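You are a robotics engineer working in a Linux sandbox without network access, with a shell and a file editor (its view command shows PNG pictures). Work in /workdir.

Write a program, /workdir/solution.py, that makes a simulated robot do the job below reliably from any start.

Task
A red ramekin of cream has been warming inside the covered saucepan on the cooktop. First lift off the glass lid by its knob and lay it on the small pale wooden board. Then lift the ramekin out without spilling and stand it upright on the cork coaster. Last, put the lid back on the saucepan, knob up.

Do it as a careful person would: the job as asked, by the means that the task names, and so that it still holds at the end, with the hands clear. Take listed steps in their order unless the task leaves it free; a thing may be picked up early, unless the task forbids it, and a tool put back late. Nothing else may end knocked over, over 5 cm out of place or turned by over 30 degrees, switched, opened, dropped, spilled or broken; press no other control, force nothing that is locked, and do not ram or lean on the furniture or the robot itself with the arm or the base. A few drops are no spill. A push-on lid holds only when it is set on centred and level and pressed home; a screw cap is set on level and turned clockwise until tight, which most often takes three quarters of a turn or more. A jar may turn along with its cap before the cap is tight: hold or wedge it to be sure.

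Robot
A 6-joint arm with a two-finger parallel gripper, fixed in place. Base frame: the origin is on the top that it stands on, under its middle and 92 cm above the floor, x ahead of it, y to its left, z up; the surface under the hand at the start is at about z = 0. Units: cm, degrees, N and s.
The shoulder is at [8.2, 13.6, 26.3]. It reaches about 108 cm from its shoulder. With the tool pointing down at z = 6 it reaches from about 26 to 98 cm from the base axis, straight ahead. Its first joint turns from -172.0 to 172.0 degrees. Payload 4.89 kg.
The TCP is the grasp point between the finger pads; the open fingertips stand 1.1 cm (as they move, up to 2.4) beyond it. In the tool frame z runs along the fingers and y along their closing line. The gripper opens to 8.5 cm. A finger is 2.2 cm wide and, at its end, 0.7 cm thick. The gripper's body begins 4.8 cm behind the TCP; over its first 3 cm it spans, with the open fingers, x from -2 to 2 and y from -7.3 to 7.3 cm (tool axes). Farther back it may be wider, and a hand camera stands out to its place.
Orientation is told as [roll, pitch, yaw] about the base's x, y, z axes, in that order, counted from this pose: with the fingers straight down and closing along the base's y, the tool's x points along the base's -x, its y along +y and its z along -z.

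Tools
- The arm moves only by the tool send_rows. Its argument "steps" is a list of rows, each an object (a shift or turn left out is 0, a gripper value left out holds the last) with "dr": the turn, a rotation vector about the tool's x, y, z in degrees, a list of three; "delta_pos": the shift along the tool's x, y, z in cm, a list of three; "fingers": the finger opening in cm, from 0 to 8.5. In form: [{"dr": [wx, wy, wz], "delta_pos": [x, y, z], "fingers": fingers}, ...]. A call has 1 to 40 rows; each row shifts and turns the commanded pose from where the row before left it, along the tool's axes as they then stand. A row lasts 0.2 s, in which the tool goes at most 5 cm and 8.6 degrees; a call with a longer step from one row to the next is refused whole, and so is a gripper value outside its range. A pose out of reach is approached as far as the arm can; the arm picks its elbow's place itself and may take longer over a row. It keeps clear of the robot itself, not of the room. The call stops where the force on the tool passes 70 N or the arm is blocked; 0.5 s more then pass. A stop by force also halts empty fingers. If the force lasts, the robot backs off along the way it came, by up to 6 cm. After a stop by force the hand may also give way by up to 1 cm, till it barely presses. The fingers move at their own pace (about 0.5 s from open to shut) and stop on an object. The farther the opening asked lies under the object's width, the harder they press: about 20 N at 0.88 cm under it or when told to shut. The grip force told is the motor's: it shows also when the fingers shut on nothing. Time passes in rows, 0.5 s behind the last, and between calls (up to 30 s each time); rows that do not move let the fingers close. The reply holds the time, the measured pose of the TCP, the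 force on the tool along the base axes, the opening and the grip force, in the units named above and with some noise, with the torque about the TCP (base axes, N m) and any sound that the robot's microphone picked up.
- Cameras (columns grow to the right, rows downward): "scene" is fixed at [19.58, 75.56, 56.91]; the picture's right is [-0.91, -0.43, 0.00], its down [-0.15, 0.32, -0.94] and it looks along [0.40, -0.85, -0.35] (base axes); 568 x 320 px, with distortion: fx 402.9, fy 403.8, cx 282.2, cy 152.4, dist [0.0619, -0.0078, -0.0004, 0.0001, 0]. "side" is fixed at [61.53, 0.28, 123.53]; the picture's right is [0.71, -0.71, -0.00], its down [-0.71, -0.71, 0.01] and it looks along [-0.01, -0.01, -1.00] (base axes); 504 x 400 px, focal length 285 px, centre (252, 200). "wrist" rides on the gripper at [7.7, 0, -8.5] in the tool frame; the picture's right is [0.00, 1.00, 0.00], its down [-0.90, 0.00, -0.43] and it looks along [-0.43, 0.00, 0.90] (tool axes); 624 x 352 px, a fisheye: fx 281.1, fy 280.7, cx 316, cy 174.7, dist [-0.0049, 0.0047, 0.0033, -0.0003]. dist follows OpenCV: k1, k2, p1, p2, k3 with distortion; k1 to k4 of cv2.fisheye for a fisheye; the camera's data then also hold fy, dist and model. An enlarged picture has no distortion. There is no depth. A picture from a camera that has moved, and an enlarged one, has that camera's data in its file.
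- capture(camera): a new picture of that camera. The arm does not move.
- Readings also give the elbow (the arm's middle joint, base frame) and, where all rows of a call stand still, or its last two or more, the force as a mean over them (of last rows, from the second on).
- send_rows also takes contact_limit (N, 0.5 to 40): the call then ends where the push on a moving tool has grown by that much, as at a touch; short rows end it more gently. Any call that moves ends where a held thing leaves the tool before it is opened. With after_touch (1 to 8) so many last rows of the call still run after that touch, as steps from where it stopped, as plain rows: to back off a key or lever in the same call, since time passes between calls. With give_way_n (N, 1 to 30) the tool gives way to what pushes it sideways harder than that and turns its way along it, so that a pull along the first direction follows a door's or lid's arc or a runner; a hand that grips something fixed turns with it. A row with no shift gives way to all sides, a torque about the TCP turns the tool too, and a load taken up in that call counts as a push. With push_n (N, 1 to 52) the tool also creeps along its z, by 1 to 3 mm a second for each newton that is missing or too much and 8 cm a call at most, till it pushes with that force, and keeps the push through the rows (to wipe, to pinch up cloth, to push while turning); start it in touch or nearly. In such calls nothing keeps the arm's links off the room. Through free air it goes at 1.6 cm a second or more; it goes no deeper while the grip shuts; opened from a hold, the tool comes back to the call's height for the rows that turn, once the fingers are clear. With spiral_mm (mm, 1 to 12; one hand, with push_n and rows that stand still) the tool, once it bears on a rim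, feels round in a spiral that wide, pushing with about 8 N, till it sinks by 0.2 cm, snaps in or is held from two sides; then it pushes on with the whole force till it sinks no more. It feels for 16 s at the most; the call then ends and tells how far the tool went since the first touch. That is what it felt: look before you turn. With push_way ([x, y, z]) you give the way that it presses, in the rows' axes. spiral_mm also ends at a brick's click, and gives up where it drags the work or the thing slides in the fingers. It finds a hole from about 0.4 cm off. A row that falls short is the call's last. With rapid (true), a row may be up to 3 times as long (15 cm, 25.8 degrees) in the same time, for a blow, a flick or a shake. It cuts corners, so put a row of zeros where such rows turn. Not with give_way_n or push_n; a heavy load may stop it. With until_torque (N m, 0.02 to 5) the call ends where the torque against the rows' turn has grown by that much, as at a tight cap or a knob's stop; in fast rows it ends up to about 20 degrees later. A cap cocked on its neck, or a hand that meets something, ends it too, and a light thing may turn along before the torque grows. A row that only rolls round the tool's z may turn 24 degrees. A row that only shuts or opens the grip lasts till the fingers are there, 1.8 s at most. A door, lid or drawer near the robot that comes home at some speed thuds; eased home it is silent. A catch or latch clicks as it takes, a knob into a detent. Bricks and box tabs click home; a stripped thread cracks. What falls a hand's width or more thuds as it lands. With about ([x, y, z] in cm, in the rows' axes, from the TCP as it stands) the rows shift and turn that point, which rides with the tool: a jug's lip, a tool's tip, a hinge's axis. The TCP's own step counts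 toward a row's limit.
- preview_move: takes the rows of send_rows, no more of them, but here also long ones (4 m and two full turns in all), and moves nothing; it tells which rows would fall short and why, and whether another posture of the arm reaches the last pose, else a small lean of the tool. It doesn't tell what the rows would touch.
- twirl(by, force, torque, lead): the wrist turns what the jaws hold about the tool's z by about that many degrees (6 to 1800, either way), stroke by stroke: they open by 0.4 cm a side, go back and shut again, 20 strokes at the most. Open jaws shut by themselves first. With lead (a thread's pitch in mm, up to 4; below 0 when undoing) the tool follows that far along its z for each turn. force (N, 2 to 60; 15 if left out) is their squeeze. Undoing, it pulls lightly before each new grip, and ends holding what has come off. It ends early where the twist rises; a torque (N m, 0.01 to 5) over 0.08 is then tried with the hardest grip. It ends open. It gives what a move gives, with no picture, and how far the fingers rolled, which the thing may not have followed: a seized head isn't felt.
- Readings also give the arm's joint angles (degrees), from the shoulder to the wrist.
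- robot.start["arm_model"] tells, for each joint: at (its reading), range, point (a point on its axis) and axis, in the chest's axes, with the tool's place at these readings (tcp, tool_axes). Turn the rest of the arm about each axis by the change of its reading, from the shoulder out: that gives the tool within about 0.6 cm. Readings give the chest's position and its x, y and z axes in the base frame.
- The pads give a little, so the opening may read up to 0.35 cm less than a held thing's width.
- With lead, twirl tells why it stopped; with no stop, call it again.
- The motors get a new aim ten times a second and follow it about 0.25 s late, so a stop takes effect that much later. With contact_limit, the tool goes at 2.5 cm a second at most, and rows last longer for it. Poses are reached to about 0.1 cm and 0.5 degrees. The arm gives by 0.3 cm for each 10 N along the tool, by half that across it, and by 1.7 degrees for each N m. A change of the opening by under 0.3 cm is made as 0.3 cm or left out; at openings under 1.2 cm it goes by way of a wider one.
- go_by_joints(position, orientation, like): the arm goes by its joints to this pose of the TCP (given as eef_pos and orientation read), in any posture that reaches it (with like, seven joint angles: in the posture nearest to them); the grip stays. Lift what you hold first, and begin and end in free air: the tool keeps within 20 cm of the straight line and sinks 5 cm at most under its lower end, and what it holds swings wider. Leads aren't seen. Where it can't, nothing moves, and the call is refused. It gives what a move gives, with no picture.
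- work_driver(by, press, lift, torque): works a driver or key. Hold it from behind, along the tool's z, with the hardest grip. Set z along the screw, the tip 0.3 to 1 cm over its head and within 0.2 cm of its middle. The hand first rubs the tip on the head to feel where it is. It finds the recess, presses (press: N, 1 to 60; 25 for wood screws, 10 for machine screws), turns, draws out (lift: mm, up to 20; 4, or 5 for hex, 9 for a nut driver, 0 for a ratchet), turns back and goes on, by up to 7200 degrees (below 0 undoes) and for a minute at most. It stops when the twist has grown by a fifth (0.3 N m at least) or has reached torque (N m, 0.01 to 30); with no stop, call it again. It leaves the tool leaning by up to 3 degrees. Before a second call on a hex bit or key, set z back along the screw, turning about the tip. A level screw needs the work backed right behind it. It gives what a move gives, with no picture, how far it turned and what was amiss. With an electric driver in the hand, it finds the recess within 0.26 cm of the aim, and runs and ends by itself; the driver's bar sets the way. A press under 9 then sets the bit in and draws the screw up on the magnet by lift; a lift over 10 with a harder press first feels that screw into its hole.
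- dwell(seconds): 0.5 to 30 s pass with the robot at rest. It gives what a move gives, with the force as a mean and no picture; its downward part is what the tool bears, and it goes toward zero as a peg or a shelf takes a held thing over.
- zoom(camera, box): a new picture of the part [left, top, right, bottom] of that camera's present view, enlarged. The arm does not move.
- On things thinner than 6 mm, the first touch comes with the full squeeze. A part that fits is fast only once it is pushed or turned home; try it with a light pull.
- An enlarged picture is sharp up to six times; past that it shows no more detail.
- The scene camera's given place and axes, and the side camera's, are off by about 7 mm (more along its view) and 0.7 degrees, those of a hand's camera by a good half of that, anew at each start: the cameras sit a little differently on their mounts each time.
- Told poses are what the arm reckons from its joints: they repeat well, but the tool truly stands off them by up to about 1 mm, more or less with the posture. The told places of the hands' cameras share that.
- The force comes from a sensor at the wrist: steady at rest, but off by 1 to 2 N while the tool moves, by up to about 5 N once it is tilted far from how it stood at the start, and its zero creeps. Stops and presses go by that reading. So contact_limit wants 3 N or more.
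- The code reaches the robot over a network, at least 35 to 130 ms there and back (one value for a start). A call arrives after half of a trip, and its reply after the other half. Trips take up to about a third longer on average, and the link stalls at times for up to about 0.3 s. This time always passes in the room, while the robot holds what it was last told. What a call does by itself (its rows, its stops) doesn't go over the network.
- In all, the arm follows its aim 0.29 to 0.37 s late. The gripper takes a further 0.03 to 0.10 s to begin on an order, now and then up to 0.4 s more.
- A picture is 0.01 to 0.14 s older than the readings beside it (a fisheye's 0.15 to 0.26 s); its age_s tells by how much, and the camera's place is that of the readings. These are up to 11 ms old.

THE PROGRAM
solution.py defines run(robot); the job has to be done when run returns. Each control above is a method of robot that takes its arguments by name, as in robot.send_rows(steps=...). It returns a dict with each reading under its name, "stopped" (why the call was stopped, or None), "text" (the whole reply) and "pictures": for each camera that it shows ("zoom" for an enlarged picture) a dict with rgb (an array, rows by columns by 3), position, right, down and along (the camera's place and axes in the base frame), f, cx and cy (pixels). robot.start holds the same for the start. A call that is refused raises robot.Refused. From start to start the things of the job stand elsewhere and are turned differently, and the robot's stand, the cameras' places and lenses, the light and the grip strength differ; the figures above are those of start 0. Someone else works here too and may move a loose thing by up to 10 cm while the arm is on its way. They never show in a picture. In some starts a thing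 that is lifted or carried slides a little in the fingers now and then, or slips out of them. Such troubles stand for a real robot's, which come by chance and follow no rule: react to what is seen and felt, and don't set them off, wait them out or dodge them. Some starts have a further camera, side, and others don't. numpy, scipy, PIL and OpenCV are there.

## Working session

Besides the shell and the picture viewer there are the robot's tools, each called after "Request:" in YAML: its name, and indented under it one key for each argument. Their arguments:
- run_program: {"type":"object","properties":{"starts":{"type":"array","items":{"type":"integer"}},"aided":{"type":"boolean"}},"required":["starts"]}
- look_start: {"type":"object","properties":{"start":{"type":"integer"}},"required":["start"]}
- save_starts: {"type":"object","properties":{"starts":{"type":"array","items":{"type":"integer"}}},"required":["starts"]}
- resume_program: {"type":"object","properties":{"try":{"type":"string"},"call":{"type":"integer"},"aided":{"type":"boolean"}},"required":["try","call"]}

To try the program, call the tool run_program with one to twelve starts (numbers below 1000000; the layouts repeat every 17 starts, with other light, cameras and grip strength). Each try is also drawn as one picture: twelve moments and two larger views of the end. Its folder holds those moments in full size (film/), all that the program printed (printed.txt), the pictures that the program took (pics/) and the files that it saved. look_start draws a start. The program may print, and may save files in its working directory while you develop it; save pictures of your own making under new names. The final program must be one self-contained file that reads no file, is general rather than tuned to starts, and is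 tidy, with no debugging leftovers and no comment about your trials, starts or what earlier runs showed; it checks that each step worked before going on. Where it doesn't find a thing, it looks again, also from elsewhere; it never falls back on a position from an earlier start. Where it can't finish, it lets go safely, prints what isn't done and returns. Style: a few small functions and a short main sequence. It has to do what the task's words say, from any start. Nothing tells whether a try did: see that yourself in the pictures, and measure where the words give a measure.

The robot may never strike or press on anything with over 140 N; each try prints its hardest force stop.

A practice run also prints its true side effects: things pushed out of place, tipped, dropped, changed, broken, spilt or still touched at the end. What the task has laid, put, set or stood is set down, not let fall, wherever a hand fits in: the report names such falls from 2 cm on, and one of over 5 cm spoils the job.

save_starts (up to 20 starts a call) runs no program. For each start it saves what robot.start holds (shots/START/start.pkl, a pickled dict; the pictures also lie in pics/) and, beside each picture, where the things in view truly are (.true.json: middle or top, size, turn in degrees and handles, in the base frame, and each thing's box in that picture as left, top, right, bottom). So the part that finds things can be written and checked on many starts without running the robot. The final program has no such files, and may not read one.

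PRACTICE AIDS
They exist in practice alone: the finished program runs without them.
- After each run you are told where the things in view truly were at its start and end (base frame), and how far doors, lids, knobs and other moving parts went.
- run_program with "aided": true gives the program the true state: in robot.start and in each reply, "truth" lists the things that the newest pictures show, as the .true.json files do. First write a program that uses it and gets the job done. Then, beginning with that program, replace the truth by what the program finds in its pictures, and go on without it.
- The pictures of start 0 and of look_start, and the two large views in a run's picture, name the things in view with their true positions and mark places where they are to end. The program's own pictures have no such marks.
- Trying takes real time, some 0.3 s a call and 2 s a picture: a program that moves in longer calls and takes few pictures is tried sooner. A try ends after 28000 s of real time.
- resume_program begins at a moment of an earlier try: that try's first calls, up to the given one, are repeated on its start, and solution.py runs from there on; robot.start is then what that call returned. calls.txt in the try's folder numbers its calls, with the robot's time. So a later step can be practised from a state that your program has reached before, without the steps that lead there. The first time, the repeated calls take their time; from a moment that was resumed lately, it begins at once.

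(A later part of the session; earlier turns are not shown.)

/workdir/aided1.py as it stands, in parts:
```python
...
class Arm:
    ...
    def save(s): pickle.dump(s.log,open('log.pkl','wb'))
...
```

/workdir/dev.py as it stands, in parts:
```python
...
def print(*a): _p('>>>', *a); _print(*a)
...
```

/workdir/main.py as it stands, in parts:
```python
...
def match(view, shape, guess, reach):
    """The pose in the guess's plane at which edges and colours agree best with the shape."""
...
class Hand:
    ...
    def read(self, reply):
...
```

```bash
cd /workdir && cat dev.py dev6.py; ls runs | tail; cat runs/025_start18/dbg.txt; cat runs/025_start18/printed.txt
```

```text
# ======== development hooks ========
import pickle as _pk, time as _time
_f = open('dbg.txt', 'w'); _LOG = []; _TR = {}; _H = [None]
np.set_printoptions(linewidth=200, suppress=True)
def _p(*a): _f.write(' '.join(map(str, a)) + '\n'); _f.flush()
_print = print
def print(*a): _p('>>>', *a); _print(*a)
_N = {'lid': ('saucepan lid', -1.7), 'ramekin': ('ramekin', 2.1), 'board': ('wooden trivet', 0.8), 'coaster': ('cork coaster', 0.4), 'saucepan': ('saucepan', 4.4)}
def _true(name):
    if name not in _N or _N[name][0] not in _TR: return None
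    t = _TR[_N[name][0]]; c = np.array(t['centre']) + _N[name][1] * UP
    if name == 'saucepan': c -= 8.33 * rot(t['yaw'] * UP)[:, 0]
    return c, t.get('tilt')
_read = Hand.read
def _r(self, reply):
    _t(self, reply); return _read(self, reply)
def _t(self, reply):
    for t in reply.get('truth') or []:
        n = t['name']
        if n in _TR and n in [v[0] for v in _N.values()] and not (self.load and _N[self.load.thing.name][0] == n) and np.linalg.norm(np.subtract(t['centre'], _TR[n]['centre'])) > 0.25:
            _p('   !!', n, _TR[n]['centre'], '->', t['centre'], t['yaw'], t['tilt'])
        _TR[n] = t
    _H[0] = self
    return reply
Hand.read = _r
_move = Hand.move
def _m(self, tcp, axes=None, **kw):
    try: return _move(self, tcp, axes, **kw)
    finally:
        r = self.reply
        _p('mv t%.0f' % r['time_s'], np.round(tcp, 1), 'ori', r['orientation'], 'err', (self.tcp - tcp).round(2), 'F', r['ft_force'], 'T', r['wrist_torque'] if kw.get('touch') else '', 'w', r['gripper_width'], 'elb', r['joint angles'][3], (r['stopped'] or '')[:60], [l for l in r['text'].split('\n') if 'sound' in l or 'heard' in l] or '')
Hand.move = _m
_grip = Hand.grip
def _g(self, w):
    _grip(self, w); r = self.reply; _p('grip', w, r['gripper_width'], r['grasp_force'], r['ft_force'])
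Hand.grip = _g
_fit = fit
def fit(view, shape, guess, reach, rises=(0.0,), slants=()):
    t0 = _time.process_time(); p = _fit(view, shape, guess, reach, rises, slants); t = _true(shape.name); h = _H[0]
    held = h.load and h.load.thing is shape
    _p('  fit', 'held' if held else '', shape.name, 'reach', reach, 'z %.0f' % view.tcp[2], 'score %.2f' % p.score, p.centre.round(2), 'tilt', tilt(p)[:2].round(1), 'intool %s' % h.in_tool(p).centre.round(2) if held else '', 'ERR %s %s' % ((p.centre - t[0]).round(2), t[1]) if t else '', '%.1fs' % (_time.process_time() - t0))
    if not _LOG or _LOG[-1][1] is not view.lens: _LOG.append((shape.name, view.lens, view.tcp, view.axes, dict(_TR), h.reply['gripper_width'], tuple(view.pads)))
    return p
_match = match
def match(view, shape, guess, reach):
    p = _match(view, shape, guess, reach)
    if __import__('sys')._getframe(2).f_code.co_name == 'put': _p('  mid', shape.name, reach, '%.2f' % p.score, (p.centre - guess.centre).round(1))
    return p
_run = run
class _R:
    def __init__(s, r): s._r = r
    def __getattr__(s, n): return getattr(s._r, n)
    def capture(s, **k): return _t(_H[0], s._r.capture(**k))
def run(robot):
    try: _run(_R(robot))
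    finally: _pk.dump(_LOG, open('log.pkl', 'wb'))

_locate = locate; _rng = np.random.default_rng(int(_time.time())); _once = set()
def _shift(hand, shape, d, toward=None):
    a = _rng.uniform(0, 360) if toward is None else toward + _rng.uniform(-60, 60)
    p = hand.seen[shape]; hand.seen[shape] = p._replace(centre=p.centre + d * rot(a * UP)[:, 0]); _p('SHIFT', shape.name, round(d, 1), round(a))
def locate(hand, shape):
    key = (shape.name, len([k for k in _once if k[0] == 'done']))
    first = key not in _once and shape in hand.seen
    if first: _once.add(key); _shift(hand, shape, _rng.uniform(7, 10))
    v = _locate(hand, shape)
    if first and shape is not RAMEKIN: _shift(hand, shape, _rng.uniform(2, 9), 150)
    return v
_check = check
def check(hand, step):
    _check(hand, step); _once.add(('done', step.words))
019_start17
020_start17
021_start27
021_start5
022_start27
023_start27
024_start27
025_start18
025_start31
025_start6
grip 8.5 8.51 0.0 [-0.1, -0.3, 0.1]
mv t6 [46.6 -7.4 35. ] ori [0.0, 0.0, -10.1] err [ 0.   -0.02  0.03] F [0.0, 0.8, 0.6] T  w 8.51 elb 115.2  
  fit  finger pads reach 2.5 z 35 score 0.94 [45.44 -7.37 35.96] tilt [-10.3 -56.4]   0.7s
mv t8 [46.6 -7.4 35. ] ori [0.0, 0.0, -10.6] err [ 0.   -0.01  0.02] F [0.1, 0.2, 0.9] T  w 8.51 elb 115.2  
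  fit  coaster reach 25 z 35 score 0.82 [46.03 -3.42  0.8 ] tilt [0. 0.]  ERR [-0.27  0.08  0.  ] 0 0.1s
mv t9 [42.5 -3.1 35. ] ori [-0.1, -0.1, -4.9] err [-0.03  0.03 -0.05] F [0.4, -0.2, 0.1] T  w 8.51 elb 120.4  
  fit  coaster reach 12 z 35 score 0.85 [46.02 -3.42  0.8 ] tilt [0. 0.]  ERR [-0.28  0.08  0.  ] 0 0.1s
mv t11 [46.6 -7.4 35. ] ori [0.0, 0.0, -10.3] err [ 0.01 -0.08 -0.03] F [-0.3, -0.5, 0.4] T  w 8.51 elb 115.2  
  fit  board reach 25 z 35 score 0.72 [63.76 -3.93  2.3 ] tilt [0. 0.]  ERR [-0.64  0.07  0.  ] 0 0.2s
mv t14 [60.3 -3.7 35. ] ori [0.1, 0.0, -3.8] err [ 0.04  0.06 -0.04] F [-0.6, -0.1, 0.3] T  w 8.51 elb 97.5  
  fit  board reach 12 z 35 score 0.67 [63.98 -3.95  2.3 ] tilt [0. 0.]  ERR [-0.42  0.05  0.  ] 0 0.1s
mv t16 [46.6 -7.4 35. ] ori [0.0, -0.2, -10.2] err [-0.02 -0.01  0.04] F [0.9, -0.1, 1.0] T  w 8.51 elb 115.3  
  fit  lid reach 25 z 35 score 0.31 [ 57.54 -28.63   4.19] tilt [ 3.5 29.5]  ERR [-33.46 -49.33 -11.81] 0 2.4s
mv t24 [74.6 19.1 35. ] ori [-0.1, 0.2, 15.5] err [ 0.07 -0.05 -0.14] F [-0.5, -0.3, 0.5] T  w 8.51 elb 66.2  
  fit  lid reach 25 z 35 score 0.89 [91.01 20.72 15.83] tilt [ 0.3 -0.1]  ERR [ 0.01  0.02 -0.17] 0 1.1s
mv t27 [87.6 19.9 35. ] ori [0.0, 0.1, 13.7] err [-0.   -0.03 -0.03] F [-0.2, 0.4, 1.1] T  w 8.51 elb 23.6  
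  fit  lid reach 12 z 35 score 0.85 [90.85 20.7  15.8 ] tilt [-0.  -0.2]  ERR [-0.15 -0.   -0.2 ] 0 0.5s
grip 8.5 8.51 0.1 [-0.1, 0.3, 0.9]
SHIFT lid 8.0 306
mv t30 [89.1 13.2 35. ] ori [0.1, 0.0, 9.0] err [-0.08  0.    0.02] F [-0.6, 0.2, 0.7] T  w 8.51 elb 23.2  
  fit  lid reach 12 z 35 score 0.82 [90.84 20.75 15.78] tilt [ 0.4 -0.2]  ERR [-0.16  0.05 -0.22] 0 0.5s
mv t32 [87.4 19.9 35. ] ori [0.0, 0.0, 13.5] err [ 0.02  0.04 -0.02] F [0.0, -0.4, 0.5] T  w 8.51 elb 24.2  
  fit  lid reach 12 z 35 score 0.85 [90.83 20.68 15.83] tilt [ 0.1 -0.1]  ERR [-0.17 -0.02 -0.17] 0 0.5s
SHIFT lid 4.9 126
mv t35 [88.  24.6 23.9] ori [0.2, 0.0, 16.9] err [-0.04  0.03  0.04] F [-0.1, -0.5, 0.6] T  w 8.51 elb 36.3  
  fit  lid reach 2.5 z 24 score 0.50 [90.98 20.68 15.11] tilt [ 5.  -2.6]  ERR [-0.02 -0.02 -0.89] 0 1.6s
>>> Setback: the lid is not where it was.
mv t39 [87.9 24.7 27.9] ori [0.2, 0.0, 16.9] err [ 0.05 -0.04 -0.02] F [0.0, 0.7, -0.1] T  w 8.51 elb 30.2  
mv t41 [86.5 24.2 35. ] ori [0.2, 0.0, 16.9] err [ 0.01  0.03 -0.01] F [0.6, 0.4, 0.1] T  w 8.51 elb 22.7  
grip 8.5 8.51 0.0 [0.8, 0.5, -0.2]
mv t43 [84.6 23.6 35. ] ori [-0.2, -0.2, 16.9] err [-0.01 -0.01  0.03] F [0.0, 0.1, 0.7] T  w 8.51 elb 33.9  
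  fit  lid reach 12 z 35 score 0.85 [90.88 20.69 15.8 ] tilt [-0.1 -0.7]  ERR [-0.12 -0.01 -0.2 ] 0 0.5s
mv t45 [87.5 19.9 35. ] ori [0.1, 0.0, 13.6] err [-0.01  0.03 -0.02] F [-0.4, 0.2, 1.0] T  w 8.51 elb 24.2  
  fit  lid reach 12 z 35 score 0.85 [90.87 20.72 15.82] tilt [ 0.2 -0.2]  ERR [-0.13  0.02 -0.18] 0 0.5s
mv t48 [90.9 20.7 23.9] ori [0.1, 0.0, 13.6] err [-0.06 -0.04 -0.01] F [-0.4, -0.2, 1.1] T  w 8.51 elb 27.8  
  fit  lid reach 2.5 z 24 score 0.84 [90.92 20.72 15.88] tilt [ 0.1 -0.5]  ERR [-0.08  0.02 -0.12] 0 0.2s
mv t49 [90.9 20.7 23.9] ori [0.1, 0.0, 13.6] err [-0.03  0.02 -0.09] F [0.1, 0.5, 0.5] T  w 8.51 elb 27.3  
mv t52 [90.9 20.7 20.4] ori [0.1, 0.0, 13.6] err [-0.03  0.    0.09] F [0.1, -0.1, 1.6] T [0.0, 0.01, 0.02] w 8.51 elb 32.0  
grip 0 4.09 38.8 [-0.3, 0.9, 1.1]
mv t56 [90.9 20.7 24.5] ori [0.0, 0.3, 13.6] err [0.02 0.   0.02] F [-0.4, 0.1, -3.0] T  w 4.09 elb 25.4  
  fit held lid reach 1.5 z 25 score 0.65 [90.96 20.68 19.91] tilt [0.  0.5] intool [-0.08 -0.07  4.61] ERR [-0.04 -0.02 -0.09] 0 0.3s
SHIFT board 7.9 258
mv t59 [89.7 20.4 28.5] ori [0.0, 0.3, 13.6] err [ 0.01  0.02 -0.05] F [0.5, 0.7, -2.2] T  w 4.09 elb 24.8  
mv t60 [87.6 19.9 35. ] ori [0.0, 0.3, 13.6] err [-0.02  0.    0.05] F [-0.6, 0.3, -2.5] T  w 4.09 elb 22.5  
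mv t65 [60.  -9.2 35. ] ori [-0.2, -0.3, -46.7] err [ 0.1  -0.17  0.01] F [-0.5, -0.2, -2.2] T  w 4.09 elb 96.9  
  fit held lid reach 1.5 z 35 score 0.67 [60.18 -9.39 30.09] tilt [-0.2 -0.1] intool [-0.11  0.05  4.92] ERR [ 0.08  0.01 -0.11] 0 0.4s
  fit  board reach 12 z 35 score 0.35 [64.09 -3.79  2.3 ] tilt [0. 0.]  ERR [-0.31  0.21  0.  ] 0 0.1s
mv t69 [46.6 -7.4 35. ] ori [-0.2, -0.1, -9.9] err [ 0.01 -0.06 -0.01] F [0.0, 0.5, -1.9] T  w 4.09 elb 115.4  
  fit held lid reach 1.5 z 35 score 0.65 [46.67 -7.46 30.1 ] tilt [ 0.2 -0.1] intool [-0.1   0.    4.89] ERR [-0.03  0.04 -0.  ] 0 0.3s
  fit  board reach 25 z 35 score 0.30 [63.69 -3.84  2.3 ] tilt [0. 0.]  ERR [-0.71  0.16  0.  ] 0 0.2s
mv t74 [74.6 19.1 35. ] ori [-0.2, -0.4, 15.4] err [ 0.08 -0.02  0.03] F [-0.8, -0.2, -2.0] T  w 4.09 elb 66.6  
  fit held lid reach 1.5 z 35 score 0.65 [74.86 18.99 30.15] tilt [ 0.2 -0.3] intool [-0.1  -0.07  4.88] ERR [-0.04 -0.01 -0.05] 1 0.4s
  fit  board reach 25 z 35 score 0.21 [67.17 -1.16  2.3 ] tilt [0. 0.]  ERR [2.77 2.84 0.  ] 0 0.2s
mv t81 [ 33.1 -18.1  35. ] ori [-0.5, 0.3, -33.5] err [-0.01  0.05  0.34] F [0.8, 0.6, -1.8] T  w 4.03 elb 123.6  
  fit held lid reach 1.5 z 35 score 0.57 [ 33.15 -17.89  30.2 ] tilt [ 0.9 -0.7] intool [-0.02  0.18  5.14] ERR [ 0.05  0.11 -0.1 ] 1 0.3s
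  fit  board reach 25 z 35 score 0.32 [ 50.11 -16.99   2.3 ] tilt [0. 0.]  ERR [-14.29 -12.99   0.  ] 0 0.2s
mv t87 [60.5  5.6 35. ] ori [-1.5, 0.2, 5.9] err [ 0.06 -0.15 -0.01] F [0.1, -0.2, -2.1] T  w 4.03 elb 96.7  
  fit held lid reach 1.5 z 35 score 0.68 [60.64  5.58 29.78] tilt [2.  0.5] intool [-0.09  0.22  5.21] ERR [-0.06  0.08 -0.12] 2 0.3s
  fit  board reach 25 z 35 score 0.42 [63.93 -3.96  2.3 ] tilt [0. 0.]  ERR [-0.47  0.04  0.  ] 0 0.2s
mv t91 [72.9 34.4 35. ] ori [-3.7, 0.1, 27.1] err [ 0.14  0.02 -0.08] F [0.2, -0.5, -1.5] T  w 4.03 elb 56.3  
  fit held lid reach 1.5 z 35 score 0.64 [73.01 34.55 29.51] tilt [3.7 2. ] intool [-0.04  0.47  5.39] ERR [-0.09  0.05 -0.09] 4 0.5s
  fit  board reach 25 z 35 score 0.10 [63.3 15.   2.3] tilt [0. 0.]  ERR [-1.1 19.   0. ] 0 0.2s
mv t96 [44.7 12.9 35. ] ori [-8.0, 0.1, 18.6] err [-0.06  0.02  0.06] F [1.1, -0.1, -2.0] T  w 3.96 elb 116.3  
  fit held lid reach 1.5 z 35 score 0.61 [44.6  13.07 29.63] tilt [ 1.4 -0.1] intool [-0.04  0.91  5.35] ERR [-0.1   0.17 -0.17] 3 0.4s
  fit  board reach 25 z 35 score 0.31 [53.49  6.04  2.3 ] tilt [0. 0.]  ERR [-10.91  10.04   0.  ] 0 0.2s
>>> Setback: the board was not found.
mv t101 [60.  -9.2 35. ] ori [-9.3, 0.7, -47.2] err [-0.05 -0.07 -0.01] F [-0.4, 0.2, -2.4] T  w 3.96 elb 92.2  
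  fit held lid reach 1.5 z 35 score 0.63 [59.87 -9.17 29.53] tilt [ 0.9 -1.1] intool [-0.    0.88  5.39] ERR [ 0.07  0.13 -0.17] 2 0.3s
  fit  board reach 12 z 35 score 0.29 [63.95 -3.57  2.3 ] tilt [0. 0.]  ERR [-0.45  0.43  0.  ] 0 0.1s
mv t105 [46.6 -7.4 35. ] ori [-10.8, 0.6, -10.3] err [ 0.   -0.01 -0.01] F [0.4, 0.4, -2.1] T  w 3.96 elb 115.6  
  fit held lid reach 1.5 z 35 score 0.62 [46.53 -7.63 29.65] tilt [0.7 0.4] intool [-0.07  0.76  5.29] ERR [-0.07  0.07 -0.05] 1 0.4s
  fit  board reach 25 z 35 score 0.47 [63.66 -3.82  2.3 ] tilt [0. 0.]  ERR [-0.74  0.18  0.  ] 0 0.2s
mv t110 [74.6 19.1 35. ] ori [-11.1, 0.3, 15.5] err [-0.06 -0.06  0.  ] F [-0.4, 0.0, -1.9] T  w 3.96 elb 66.7  
  fit held lid reach 1.5 z 35 score 0.68 [74.7  18.72 29.68] tilt [0.2 0.3] intool [-0.08  0.72  5.28] ERR [ 0.    0.02 -0.12] 0 0.3s
  fit  board reach 25 z 35 score 0.19 [66.18 -2.03  2.3 ] tilt [0. 0.]  ERR [1.78 1.97 0.  ] 0 0.2s
mv t117 [ 33.1 -18.1  35. ] ori [-11.2, 0.0, -33.8] err [ 0.05 -0.01 -0.07] F [-0.1, 0.2, -1.8] T  w 3.96 elb 125.2  
  fit held lid reach 1.5 z 35 score 0.62 [ 33.1  -18.28  29.57] tilt [ 0.3 -0.1] intool [-0.08  0.85  5.3 ] ERR [-0.    0.12 -0.13] 0 0.3s
  fit  board reach 25 z 35 score 0.26 [ 48.88 -18.11   2.3 ] tilt [0. 0.]  ERR [-15.52 -14.11   0.  ] 0 0.2s
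mv t122 [60.5  5.6 35. ] ori [-11.7, -0.1, 6.2] err [-0.08  0.08  0.01] F [-0.2, -0.5, -1.9] T  w 3.96 elb 97.7  
  fit held lid reach 1.5 z 35 score 0.67 [60.43  5.63 29.16] tilt [-0.2 -0.5] intool [0.03 1.1  5.75] ERR [-0.17  0.13 -0.44] 3 0.3s
  fit  board reach 25 z 35 score 0.50 [63.9  -3.92  2.3 ] tilt [0. 0.]  ERR [-0.5   0.08  0.  ] 0 0.2s
mv t127 [72.9 34.4 35. ] ori [-11.6, -0.1, 26.9] err [ 0.08 -0.02 -0.01] F [-0.1, -0.5, -1.5] T  w 3.8 elb 57.0  
  fit held lid reach 1.5 z 35 score 0.54 [72.83 34.77 29.15] tilt [4.1 4.3] intool [-0.04  1.57  5.63] ERR [-0.27  0.37 -0.45] 9 0.4s
  fit  board reach 25 z 35 score 0.10 [62.54 15.94  2.3 ] tilt [0. 0.]  ERR [-1.86 19.94  0.  ] 0 0.2s
mv t132 [44.7 12.9 35. ] ori [-17.0, -1.6, 19.1] err [-0.01 -0.08  0.23] F [0.3, -0.3, -1.8] T  w 3.8 elb 117.9  
  fit held lid reach 1.5 z 35 score 0.60 [44.96 12.86 29.46] tilt [-0.5  2.1] intool [-0.13  1.64  5.53] ERR [-0.04  0.36 -0.34] 5 0.3s
  fit  board reach 25 z 35 score 0.32 [63.49 -3.82  2.3 ] tilt [0. 0.]  ERR [-0.91  0.18  0.  ] 0 0.1s
>>> Setback: the board was not found.
mv t137 [60.  -9.2 35. ] ori [-17.0, -4.2, -45.5] err [0.06 0.02 0.14] F [0.5, -0.1, -2.2] T  w 3.8 elb 92.0  
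  fit held lid reach 1.5 z 35 score 0.58 [60.34 -9.66 29.08] tilt [ 6.8 -1.7] intool [-0.15  1.64  5.86] ERR [ 0.24 -0.06 -0.62] 6 0.3s
  fit  board reach 12 z 35 score 0.19 [64.1  -3.69  2.3 ] tilt [0. 0.]  ERR [-0.3   0.31  0.  ] 0 0.1s
mv t140 [46.6 -7.4 35. ] ori [-22.8, -7.4, -7.4] err [-0.06 -0.01  0.01] F [0.5, -0.2, -2.0] T  w 3.8 elb 122.6  
  fit held lid reach 1.5 z 35 score 0.53 [47.28 -8.36 29.47] tilt [ 0.5 -3.7] intool [-0.17  1.37  5.51] ERR [ 0.28 -0.16 -0.23] 8 0.3s
  fit  board reach 25 z 35 score 0.50 [63.72 -3.91  2.3 ] tilt [0. 0.]  ERR [-0.68  0.09  0.  ] 0 0.1s
mv t146 [74.6 19.1 35. ] ori [-24.0, -4.0, 17.4] err [-0.23  0.2  -0.03] F [0.4, -0.3, -2.0] T  w 3.76 elb 72.8  
  fit held lid reach 1.5 z 35 score 0.61 [75.1  18.51 29.08] tilt [-1.3 -4.1] intool [-0.03  1.55  5.78] ERR [ 0.1  -0.09 -0.52] 4 0.4s
  fit  board reach 25 z 35 score 0.14 [70.8   2.46  2.3 ] tilt [0. 0.]  ERR [6.4  6.46 0.  ] 0 0.2s
mv t153 [ 33.1 -18.1  35. ] ori [-21.7, -0.5, -33.4] err [ 0.16 -0.1   0.22] F [-0.3, 0.3, -1.4] T  w 3.76 elb 126.0  
  fit held lid reach 1.5 z 35 score 0.56 [ 33.02 -18.55  29.17] tilt [-2.2  0.3] intool [0.03 1.81 5.79] ERR [ 0.02  0.25 -0.63] 2 0.4s
  fit  board reach 25 z 35 score 0.22 [ 35.76 -27.17   2.3 ] tilt [0. 0.]  ERR [-28.64 -23.17   0.  ] 0 0.2s
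   !! wooden trivet [64.4, -4.0, 1.5] -> [65.1, -4.3, 1.5] -135.0 0
   !! cork coaster [46.3, -3.5, 0.4] -> [46.4, -2.6, 0.4] 144.0 0
mv t156 [60.5  5.6 35. ] ori [-20.6, 0.3, -9.4] err [-10.54  -9.12   0.08] F [0.5, -0.1, 1.2] T  w 0.0 elb 111.4 stopped in row 12: the held thing left the tool; the command ['heard: thud']
>>> Setback: the lid slipped out of the fingers.
   !! saucepan lid [38.7, 5.2, 3.6] -> [253.8, 482.7, -6093.0] -50.0 118
grip 8.5 8.48 0.2 [0.4, -0.2, 1.1]
mv t160 [46.5 -3.2 35. ] ori [0.1, 0.0, -4.6] err [0.08 0.04 0.01] F [0.2, -0.3, 1.1] T  w 8.48 elb 115.9  
  fit  lid reach 12 z 35 score 0.39 [ 48.73 -15.7   10.46] tilt [12. 21.]  ERR [-205.07 -498.4  6105.16] 118 1.4s
mv t163 [46.6 -7.4 35. ] ori [0.1, 0.0, -10.0] err [-0.07 -0.01 -0.02] F [-0.4, -0.1, 1.0] T  w 8.48 elb 115.3  
  fit  lid reach 25 z 35 score 0.34 [ 69.93 -16.32   9.09] tilt [20.3 11.8]  ERR [-183.87 -499.02 6103.79] 118 2.3s
mv t170 [74.6 19.1 35. ] ori [-0.4, 0.1, 15.1] err [ 0.15 -0.12 -0.05] F [0.4, -0.2, 1.1] T  w 8.48 elb 66.2  
  fit  lid reach 25 z 35 score 0.42 [90.61 20.58 15.02] tilt [ 0.9 -5.9]  ERR [-163.19 -462.12 6109.72] 118 1.0s
mv t178 [ 33.1 -18.1  35. ] ori [0.1, -0.1, -33.5] err [ 0.09 -0.1  -0.12] F [-0.1, 0.2, 1.0] T  w 8.48 elb 124.3  
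  fit  lid reach 25 z 35 score 0.39 [ 56.64 -26.15  11.52] tilt [ 5.3 -9.3]  ERR [-197.16 -508.85 6106.22] 118 2.2s
mv t184 [60.5  5.6 35. ] ori [0.1, -0.1, 5.7] err [-0.01  0.   -0.06] F [-0.4, -0.5, 1.3] T  w 8.48 elb 97.0  
  fit  lid reach 25 z 35 score 0.51 [81.88 17.21 19.13] tilt [  4.  -12.7]  ERR [-171.92 -465.49 6113.83] 118 2.0s
mv t191 [72.9 34.4 35. ] ori [0.1, 0.3, 27.2] err [-0.11  0.03  0.02] F [-0.2, -0.6, 0.7] T  w 8.48 elb 56.4  
  fit  lid reach 25 z 35 score 0.49 [89.54 21.36 16.81] tilt [0.7 0.3]  ERR [-164.26 -461.34 6111.51] 118 2.2s
mv t197 [44.7 12.9 35. ] ori [0.0, -0.1, 18.7] err [ 0.07 -0.12 -0.11] F [-0.8, -0.1, 1.4] T  w 8.48 elb 115.9  
  fit  lid reach 25 z 35 score 0.33 [61.05 -3.02 10.67] tilt [5.3 1. ]  ERR [-192.75 -485.72 6105.37] 118 2.3s
>>> Setback: the lid was not found.
grip 8.5 8.48 0.1 [-0.9, -0.6, 1.2]
mv t203 [46.5 -3.2 35. ] ori [0.0, -0.1, -4.7] err [ 0.01 -0.05  0.04] F [0.3, 0.0, 0.3] T  w 8.48 elb 116.0  
  fit  lid reach 12 z 35 score 0.38 [60.37 -4.64  9.99] tilt [19.6 25.5]  ERR [-193.43 -487.34 6104.69] 118 1.7s
mv t206 [46.6 -7.4 35. ] ori [0.1, -0.2, -10.1] err [ 0.04  0.03 -0.01] F [0.1, 0.3, 0.6] T  w 8.48 elb 115.3  
  fit  lid reach 25 z 35 score 0.32 [ 73.82 -10.44  14.28] tilt [ 2.4 -3. ]  ERR [-179.98 -493.14 6108.98] 118 2.4s
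mv t214 [74.6 19.1 35. ] ori [0.2, 0.5, 15.3] err [ 0.03  0.01 -0.17] F [-0.4, -0.2, 0.9] T  w 8.48 elb 65.9  
  fit  lid reach 25 z 35 score 0.27 [89.58 20.65 16.41] tilt [-0.8 -1.8]  ERR [-164.22 -462.05 6111.11] 118 1.2s
mv t221 [ 33.1 -18.1  35. ] ori [0.2, -0.3, -33.5] err [ 0.14 -0.18 -0.17] F [0.6, 0.4, 1.1] T  w 8.48 elb 124.4  
  fit  lid reach 25 z 35 score 0.40 [ 58.68 -32.17   3.22] tilt [  3.2 -12.2]  ERR [-195.12 -514.87 6097.92] 118 2.2s
mv t228 [60.5  5.6 35. ] ori [-0.2, 0.1, 6.0] err [-0.06  0.04 -0.01] F [-0.8, -0.5, 0.7] T  w 8.48 elb 96.9  
  fit  lid reach 25 z 35 score 0.42 [82.5  18.54 18.32] tilt [ -1.2 -16.2]  ERR [-171.3  -464.16 6113.02] 118 2.2s
mv t235 [72.9 34.4 35. ] ori [0.2, 0.0, 27.0] err [-0.03 -0.06  0.03] F [-0.5, -0.5, 0.6] T  w 8.48 elb 56.6  
  fit  lid reach 25 z 35 score 0.47 [89.53 21.5  16.86] tilt [-0.2  0.5]  ERR [-164.27 -461.2  6111.56] 118 2.3s
mv t242 [44.7 12.9 35. ] ori [0.2, -0.2, 18.8] err [ 0.16 -0.12  0.07] F [0.0, 0.0, 1.5] T  w 8.48 elb 115.7  
  fit  lid reach 25 z 35 score 0.33 [61.23 -3.3  10.73] tilt [ 6.3 -0.8]  ERR [-192.57 -486.   6105.43] 118 2.3s
>>> Setback: the lid was not found.
grip 8.5 8.48 0.0 [-0.1, 0.1, 1.5]
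mv t248 [46.5 -3.2 35. ] ori [-0.1, 0.1, -4.7] err [-0.11  0.03  0.02] F [-0.6, -1.3, 0.7] T  w 8.48 elb 115.9  
  fit  lid reach 12 z 35 score 0.39 [ 50.14 -16.04   7.48] tilt [ 8.1 19.5]  ERR [-203.66 -498.74 6102.18] 118 1.6s
mv t251 [46.6 -7.4 35. ] ori [0.0, 0.1, -10.1] err [-0.02  0.02 -0.03] F [-0.4, 0.0, 0.6] T  w 8.48 elb 115.2  
  fit  lid reach 25 z 35 score 0.30 [ 73.78 -10.47  14.29] tilt [ 2.5 -3.3]  ERR [-180.02 -493.17 6108.99] 118 2.3s
mv t258 [74.6 19.1 35. ] ori [-0.1, -0.1, 15.1] err [ 0.14 -0.13 -0.06] F [-0.3, -0.3, 0.6] T  w 8.48 elb 66.3  
  fit  lid reach 25 z 35 score 0.33 [89.56 20.71 16.39] tilt [-0.5 -1.8]  ERR [-164.24 -461.99 6111.09] 118 1.1s
mv t265 [ 33.1 -18.1  35. ] ori [-0.1, 0.0, -33.4] err [ 0.14 -0.17  0.03] F [-0.5, -0.3, 0.9] T  w 8.48 elb 124.0  
  fit  lid reach 25 z 35 score 0.37 [ 55.9  -26.17  14.  ] tilt [ -7.5 -21.9]  ERR [-197.9  -508.87 6108.7 ] 118 2.4s
mv t272 [60.5  5.6 35. ] ori [-0.1, -0.3, 5.9] err [ 0.03  0.   -0.03] F [-0.3, 0.0, 1.1] T  w 8.48 elb 97.1  
  fit  lid reach 25 z 35 score 0.49 [82.92 18.67 18.11] tilt [ -1.  -15.7]  ERR [-170.88 -464.03 6112.81] 118 2.3s
mv t279 [72.9 34.4 35. ] ori [0.1, 0.1, 27.2] err [ 0.04  0.04 -0.04] F [-0.9, -0.5, 1.7] T  w 8.48 elb 56.3  
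  fit  lid reach 25 z 35 score 0.49 [89.46 21.47 16.91] tilt [-0.1  0.8]  ERR [-164.34 -461.23 6111.61] 118 2.4s
mv t286 [44.7 12.9 35. ] ori [0.2, 0.3, 18.5] err [ 0.02 -0.08  0.08] F [-0.1, -0.4, 1.7] T  w 8.48 elb 115.4  
  fit  lid reach 25 z 35 score 0.33 [61.11 -3.04 10.67] tilt [3.8 1.4]  ERR [-192.69 -485.74 6105.37] 118 2.5s
>>> Setback: the lid was not found.
>>> Stopped: 7 tries were not enough. Not done: lay the lid on the board; stand the ramekin on the coaster; put the lid back on the saucepan.
mv t291 [46.6 -7.4 35. ] ori [0.1, -0.2, -10.1] err [-0.04  0.01  0.08] F [-0.3, 0.1, 1.1] T  w 8.48 elb 115.3  
Setback: the lid is not where it was.
Setback: the board was not found.
Setback: the board was not found.
Setback: the lid slipped out of the fingers.
Setback: the lid was not found.
Setback: the lid was not found.
Setback: the lid was not found.
Stopped: 7 tries were not enough. Not done: lay the lid on the board; stand the ramekin on the coaster; put the lid back on the saucepan.
```

```bash
cd /workdir && ls runs/025_start18 runs/025_start18/pics | head -60; cat t37.py
```

```text
runs/025_start18:
calls.txt
dbg.txt
film
film.png
log.pkl
pics
printed.txt
solution.py

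runs/025_start18/pics:
000_scene.json
000_scene.png
000_side.json
000_side.png
000_wrist.json
000_wrist.png
004_wrist.json
004_wrist.png
006_wrist.json
006_wrist.png
008_wrist.json
008_wrist.png
011_wrist.json
011_wrist.png
013_wrist.json
013_wrist.png
016_wrist.json
016_wrist.png
019_wrist.json
019_wrist.png
021_wrist.json
021_wrist.png
025_wrist.json
025_wrist.png
027_wrist.json
027_wrist.png
030_wrist.json
030_wrist.png
036_wrist.json
036_wrist.png
038_wrist.json
038_wrist.png
041_wrist.json
041_wrist.png
047_wrist.json
047_wrist.png
053_wrist.json
053_wrist.png
055_wrist.json
055_wrist.png
058_wrist.json
058_wrist.png
061_wrist.json
061_wrist.png
064_wrist.json
064_wrist.png
066_wrist.json
066_wrist.png
069_wrist.json
import pickle,glob,numpy as np,time
from multiprocessing import Pool
from main import *
def rings(v,p,faint):
    sh=LID; e=edge_field(v.image,0.7,faint); out=[]
    for o,u in sh.edges:
        line=sh.points+o*sh.normals+u*UP
        a,b=v.pixels(p.centre+np.array([line,line+0.01*np.cross(UP,sh.normals)])@p.axes.T)
        al=(b-a)@[-1j,1]
        out.append(-(map_coordinates(e,a.T[::-1],order=1)*(al/abs(al))**2).real.mean())
    return out
def job(f):
    out=[]
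    for l in pickle.load(open(f,'rb')):
        if l[5]<8.4 or l[2][2]<30 or l[0]=='finger pads' or len(l)<7 or 'saucepan lid' not in l[4]: continue
        v=View(l[1],l[2],l[3],Pose(*l[6])); t=l[4]['saucepan lid']; c=np.array(t['centre'])-1.7*UP
        near=l[2]+3.5*rot(bearing(l[2])*UP)[:,0]
        p=fit(v,LID,Pose(at(near,0)),25,LID.heights)
        if p.score>0.5:
            pl=grid(Pose(p.centre+4.2*p.axes[:,2],p.axes),40,0.1)
            out.append((f[5:-8],apart(p.centre,c)<3,p.score,p.centre,rings(v,p,0.03),(np.exp(v.colours(pl))-20).clip(0,255).astype(np.uint8),p,l))
    return out
with Pool(2) as P: R=sum(P.map(job,[f for f in sorted(glob.glob('runs/0*/log.pkl')) if 'runs/009'<f<'runs/014']),[])
pickle.dump([r[:6]+(tuple(r[6]),r[7]) for r in R],open('t37.pkl','wb'))
```

```bash
cd /workdir && cut -c1-170 runs/025_start6/dbg.txt | grep -n -B8 -A4 '!!' | head -80
```

```text
21-  fit  lid reach 12 z 35 score 0.75 [98.01 13.46 15.89] tilt [0.3 0. ]  ERR [-0.09 -0.24 -0.11] 0 0.6s
22-mv t42 [89.  13.3 35. ] ori [0.3, -0.1, -12.0] err [-0.05  0.01  0.01] F [0.1, 0.3, 0.8] T  w 8.5 elb 23.8  
23-  fit  lid reach 12 z 35 score 0.85 [97.99 13.6  15.81] tilt [-0.2 -0.9]  ERR [-0.11 -0.1  -0.19] 0 0.6s
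24-SHIFT lid 3.8 124
25-mv t45 [95.8 16.8 23.9] ori [-0.3, -10.1, -4.0] err [ 0.   -0.08 -0.05] F [0.3, 0.9, 1.2] T  w 8.5 elb 30.2  
26-  fit  lid reach 2.5 z 24 score 0.67 [97.47 13.2  16.23] tilt [5.6 1.4]  ERR [-0.63 -0.5   0.23] 0 1.3s
27-mv t48 [97.6 12.8 24.3] ori [6.0, -8.7, -18.3] err [0.02 0.06 0.04] F [0.4, 0.9, 0.3] T  w 8.5 elb 24.8  
28-mv t51 [97.6 12.8 20.8] ori [6.0, -8.7, -18.2] err [ 0.04 -0.03 -0.03] F [0.2, 0.7, 0.9] T [-0.1, 0.06, -0.01] w 8.5 elb 29.6  
29:   !! saucepan lid [98.1, 13.7, 17.7] -> [97.9, 12.8, 17.7] -44.0 0
30:   !! ramekin [98.0, 13.7, 8.8] -> [97.9, 12.9, 8.8] -44.0 0
31:   !! saucepan [103.9, 7.8, 11.1] -> [103.9, 7.2, 11.1] -44.0 0
32-grip 0 4.02 23.8 [1.4, 1.6, 5.1]
33-mv t55 [97.6 12.8 25. ] ori [5.7, -8.7, -18.0] err [-0.04 -0.02 -0.26] F [0.6, 0.5, -2.6] T  w 4.02 elb 23.8  
34-  fit held lid reach 1.5 z 25 score 0.59 [97.78 12.72 19.73] tilt [-0.8  0.6] intool [ 0.58 -0.48  4.96] ERR [-0.02 -0.08 -0.07] 1 0.3s
35-SHIFT board 8.1 340
--
166-  fit held lid reach 1.5 z 35 score 0.59 [91.49 13.23 30.44] tilt [-0.2 -0.2] intool [0.72 0.25 4.5 ] ERR [-0.01 -0.07 -0.06] 0 0.5s
167-  fit  saucepan reach 12 z 35 score 0.74 [97.73 12.76 15.5 ] tilt [0. 0.]  ERR [-0.08 -0.13  0.  ] 0 0.1s
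168-mv t239 [96.6 12.5 26.6] ori [-1.5, -12.3, -17.1] err [ 0.03  0.03 -0.04] F [1.0, 0.4, -2.7] T  w 4.02 elb 27.5  
169-  fit held lid reach 1.5 z 27 score 0.69 [96.88 12.56 21.94] tilt [ 0.7 -4.8] intool [0.71 0.23 4.52] ERR [ 0.18 -0.04 -0.06] 5 0.2s
170-  mid saucepan 1.2 0.49 [-0.2  0.2  0. ]
171-  mid saucepan 12 0.49 [-0.2  0.2  0. ]
172-mv t241 [97.4 12.7 23.1] ori [-1.1, -12.5, -17.1] err [-0.02 -0.04  0.07] F [1.5, 0.7, -2.3] T  w 4.02 elb 29.2  
173-mv t244 [97.4 12.7 19.1] ori [-1.1, -12.4, -17.2] err [0.03 0.01 2.29] F [1.1, 0.5, -2.8] T [-0.05, 0.18, -0.02] w 4.02 elb 30.8 stopped in row 9: the force on the tool c
174:   !! saucepan lid [97.5, 12.7, 18.5] -> [97.7, 12.8, 17.7] -44.0 0
175-grip 8.5 8.5 0.1 [1.5, 0.8, 0.1]
176-mv t247 [97.4 12.6 26. ] ori [-1.1, -12.5, -17.2] err [-0.01  0.03 -0.07] F [0.9, 0.2, -0.3] T  w 8.5 elb 24.8  
177-  fit  lid reach 2.5 z 26 score 0.70 [97.68 12.71 15.91] tilt [-0.2  0.3]  ERR [-0.02 -0.09 -0.09] 0 1.4s
178-mv t251 [95.7 12.4 29.9] ori [-1.1, -12.5, -17.2] err [0.01 0.08 0.01] F [1.6, 0.4, -0.3] T  w 8.5 elb 27.7  
```

```bash
cd /workdir && python -c "
from PIL import Image
ims=[Image.open(f'runs/025_start18/pics/{n}_wrist.png') for n in ('053','055','061','064')]
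W=Image.new('RGB',(1248,704))
for i,m in enumerate(ims): W.paste(m,((i%2)*624,(i//2)*352))
W.save('m1.png')"
```

```text
(no output)
```

View /workdir/m1.png

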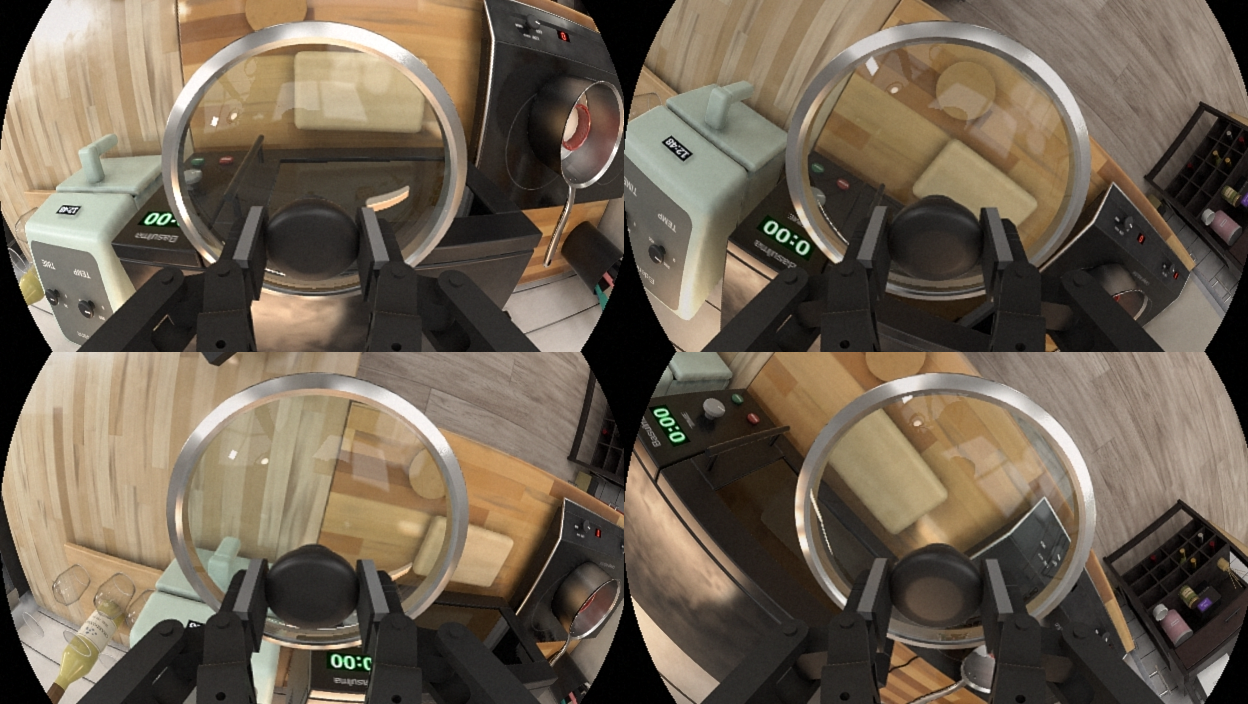

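```bash
cd /workdir && cat > t38.py <<'E'
import re,glob,collections
import numpy as np
S=collections.defaultdict(list)
for f in sorted(glob.glob('runs/0*/dbg.txt')):
    if f<'runs/008' : continue
    L=open(f).read().split('\n')
    for i,l in enumerate(L):
        if l.startswith('  fit held') and i+1<len(L):
            m=re.match(r'  fit  (\w+) reach (\d+) z (\d+) score ([\d.]+).*ERR \[([^\]]*)\]',L[i+1])
            if m and m[2]=='12' and int(m[3])>30:
                e=np.array(m[5].split(),float)
                S[m[1]].append((float(m[4]),round(float(np.linalg.norm(e[:2])),1),f[5:-8]))
for k,v in S.items():
    v.sort(); print(k,len(v),v[:14], np.median([x[0] for x in v]))
E
python t38.py; grep -h 'mid ' runs/0{09,1}*/dbg.txt | awk '{print $2,$3,$4}' | sort -k1,1 -k2,2n -k3,3n | awk '{k=$1" "$2; if(c[k]++<8) a[k]=a[k]" "$3} END{for(k in a) print k, c[k], a[k]}'
```

```text
board 28 [(0.17, 4.9, '025_start6'), (0.19, 0.4, '025_start18'), (0.27, 0.1, '025_start31'), (0.29, 0.6, '025_start18'), (0.35, 0.4, '025_start18'), (0.4, 0.1, '011_start23'), (0.42, 0.1, '009_start23'), (0.45, 0.3, '011_start10'), (0.46, 0.5, '010_start6'), (0.48, 0.5, '025_start6'), (0.49, 0.5, '013_start27'), (0.51, 0.4, '021_start27'), (0.51, 0.5, '009_start27'), (0.55, 0.1, '025_start31')] 0.56
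coaster 25 [(0.63, 0.0, '009_start45'), (0.64, 0.0, '009_start45'), (0.64, 0.3, '009_start33'), (0.66, 0.1, '013_start45'), (0.66, 0.2, '025_start31'), (0.66, 0.4, '011_start28'), (0.71, 0.1, '025_start31'), (0.71, 0.2, '009_start24'), (0.73, 0.2, '025_start31'), (0.76, 0.2, '013_start17'), (0.77, 0.1, '021_start5'), (0.77, 0.2, '009_start17'), (0.78, 0.2, '011_start17'), (0.81, 0.1, '011_start10')] 0.78
saucepan 31 [(0.5, 0.1, '025_start31'), (0.57, 0.2, '011_start28'), (0.57, 0.2, '011_start28'), (0.58, 0.1, '009_start22'), (0.58, 0.5, '023_start27'), (0.59, 0.1, '009_start24'), (0.59, 0.2, '009_start29'), (0.59, 0.5, '022_start27'), (0.6, 0.2, '011_start17'), (0.6, 0.3, '024_start27'), (0.61, 0.2, '011_start17'), (0.62, 0.1, '009_start22'), (0.64, 0.2, '009_start45'), (0.65, 0.1, '025_start31')] 0.67
board 12 17  0.31 0.31 0.31 0.31 0.32 0.34 0.34 0.35
saucepan 12 18  0.31 0.32 0.32 0.32 0.32 0.33 0.33 0.33
coaster 12 16  0.31 0.32 0.36 0.40 0.41 0.43 0.44 0.49
board 1.2 17  0.31 0.31 0.31 0.31 0.32 0.34 0.34 0.35
coaster 1.2 16  0.27 0.30 0.36 0.40 0.41 0.43 0.44 0.49
saucepan 1.2 18  0.27 0.28 0.28 0.28 0.28 0.29 0.31 0.32
```

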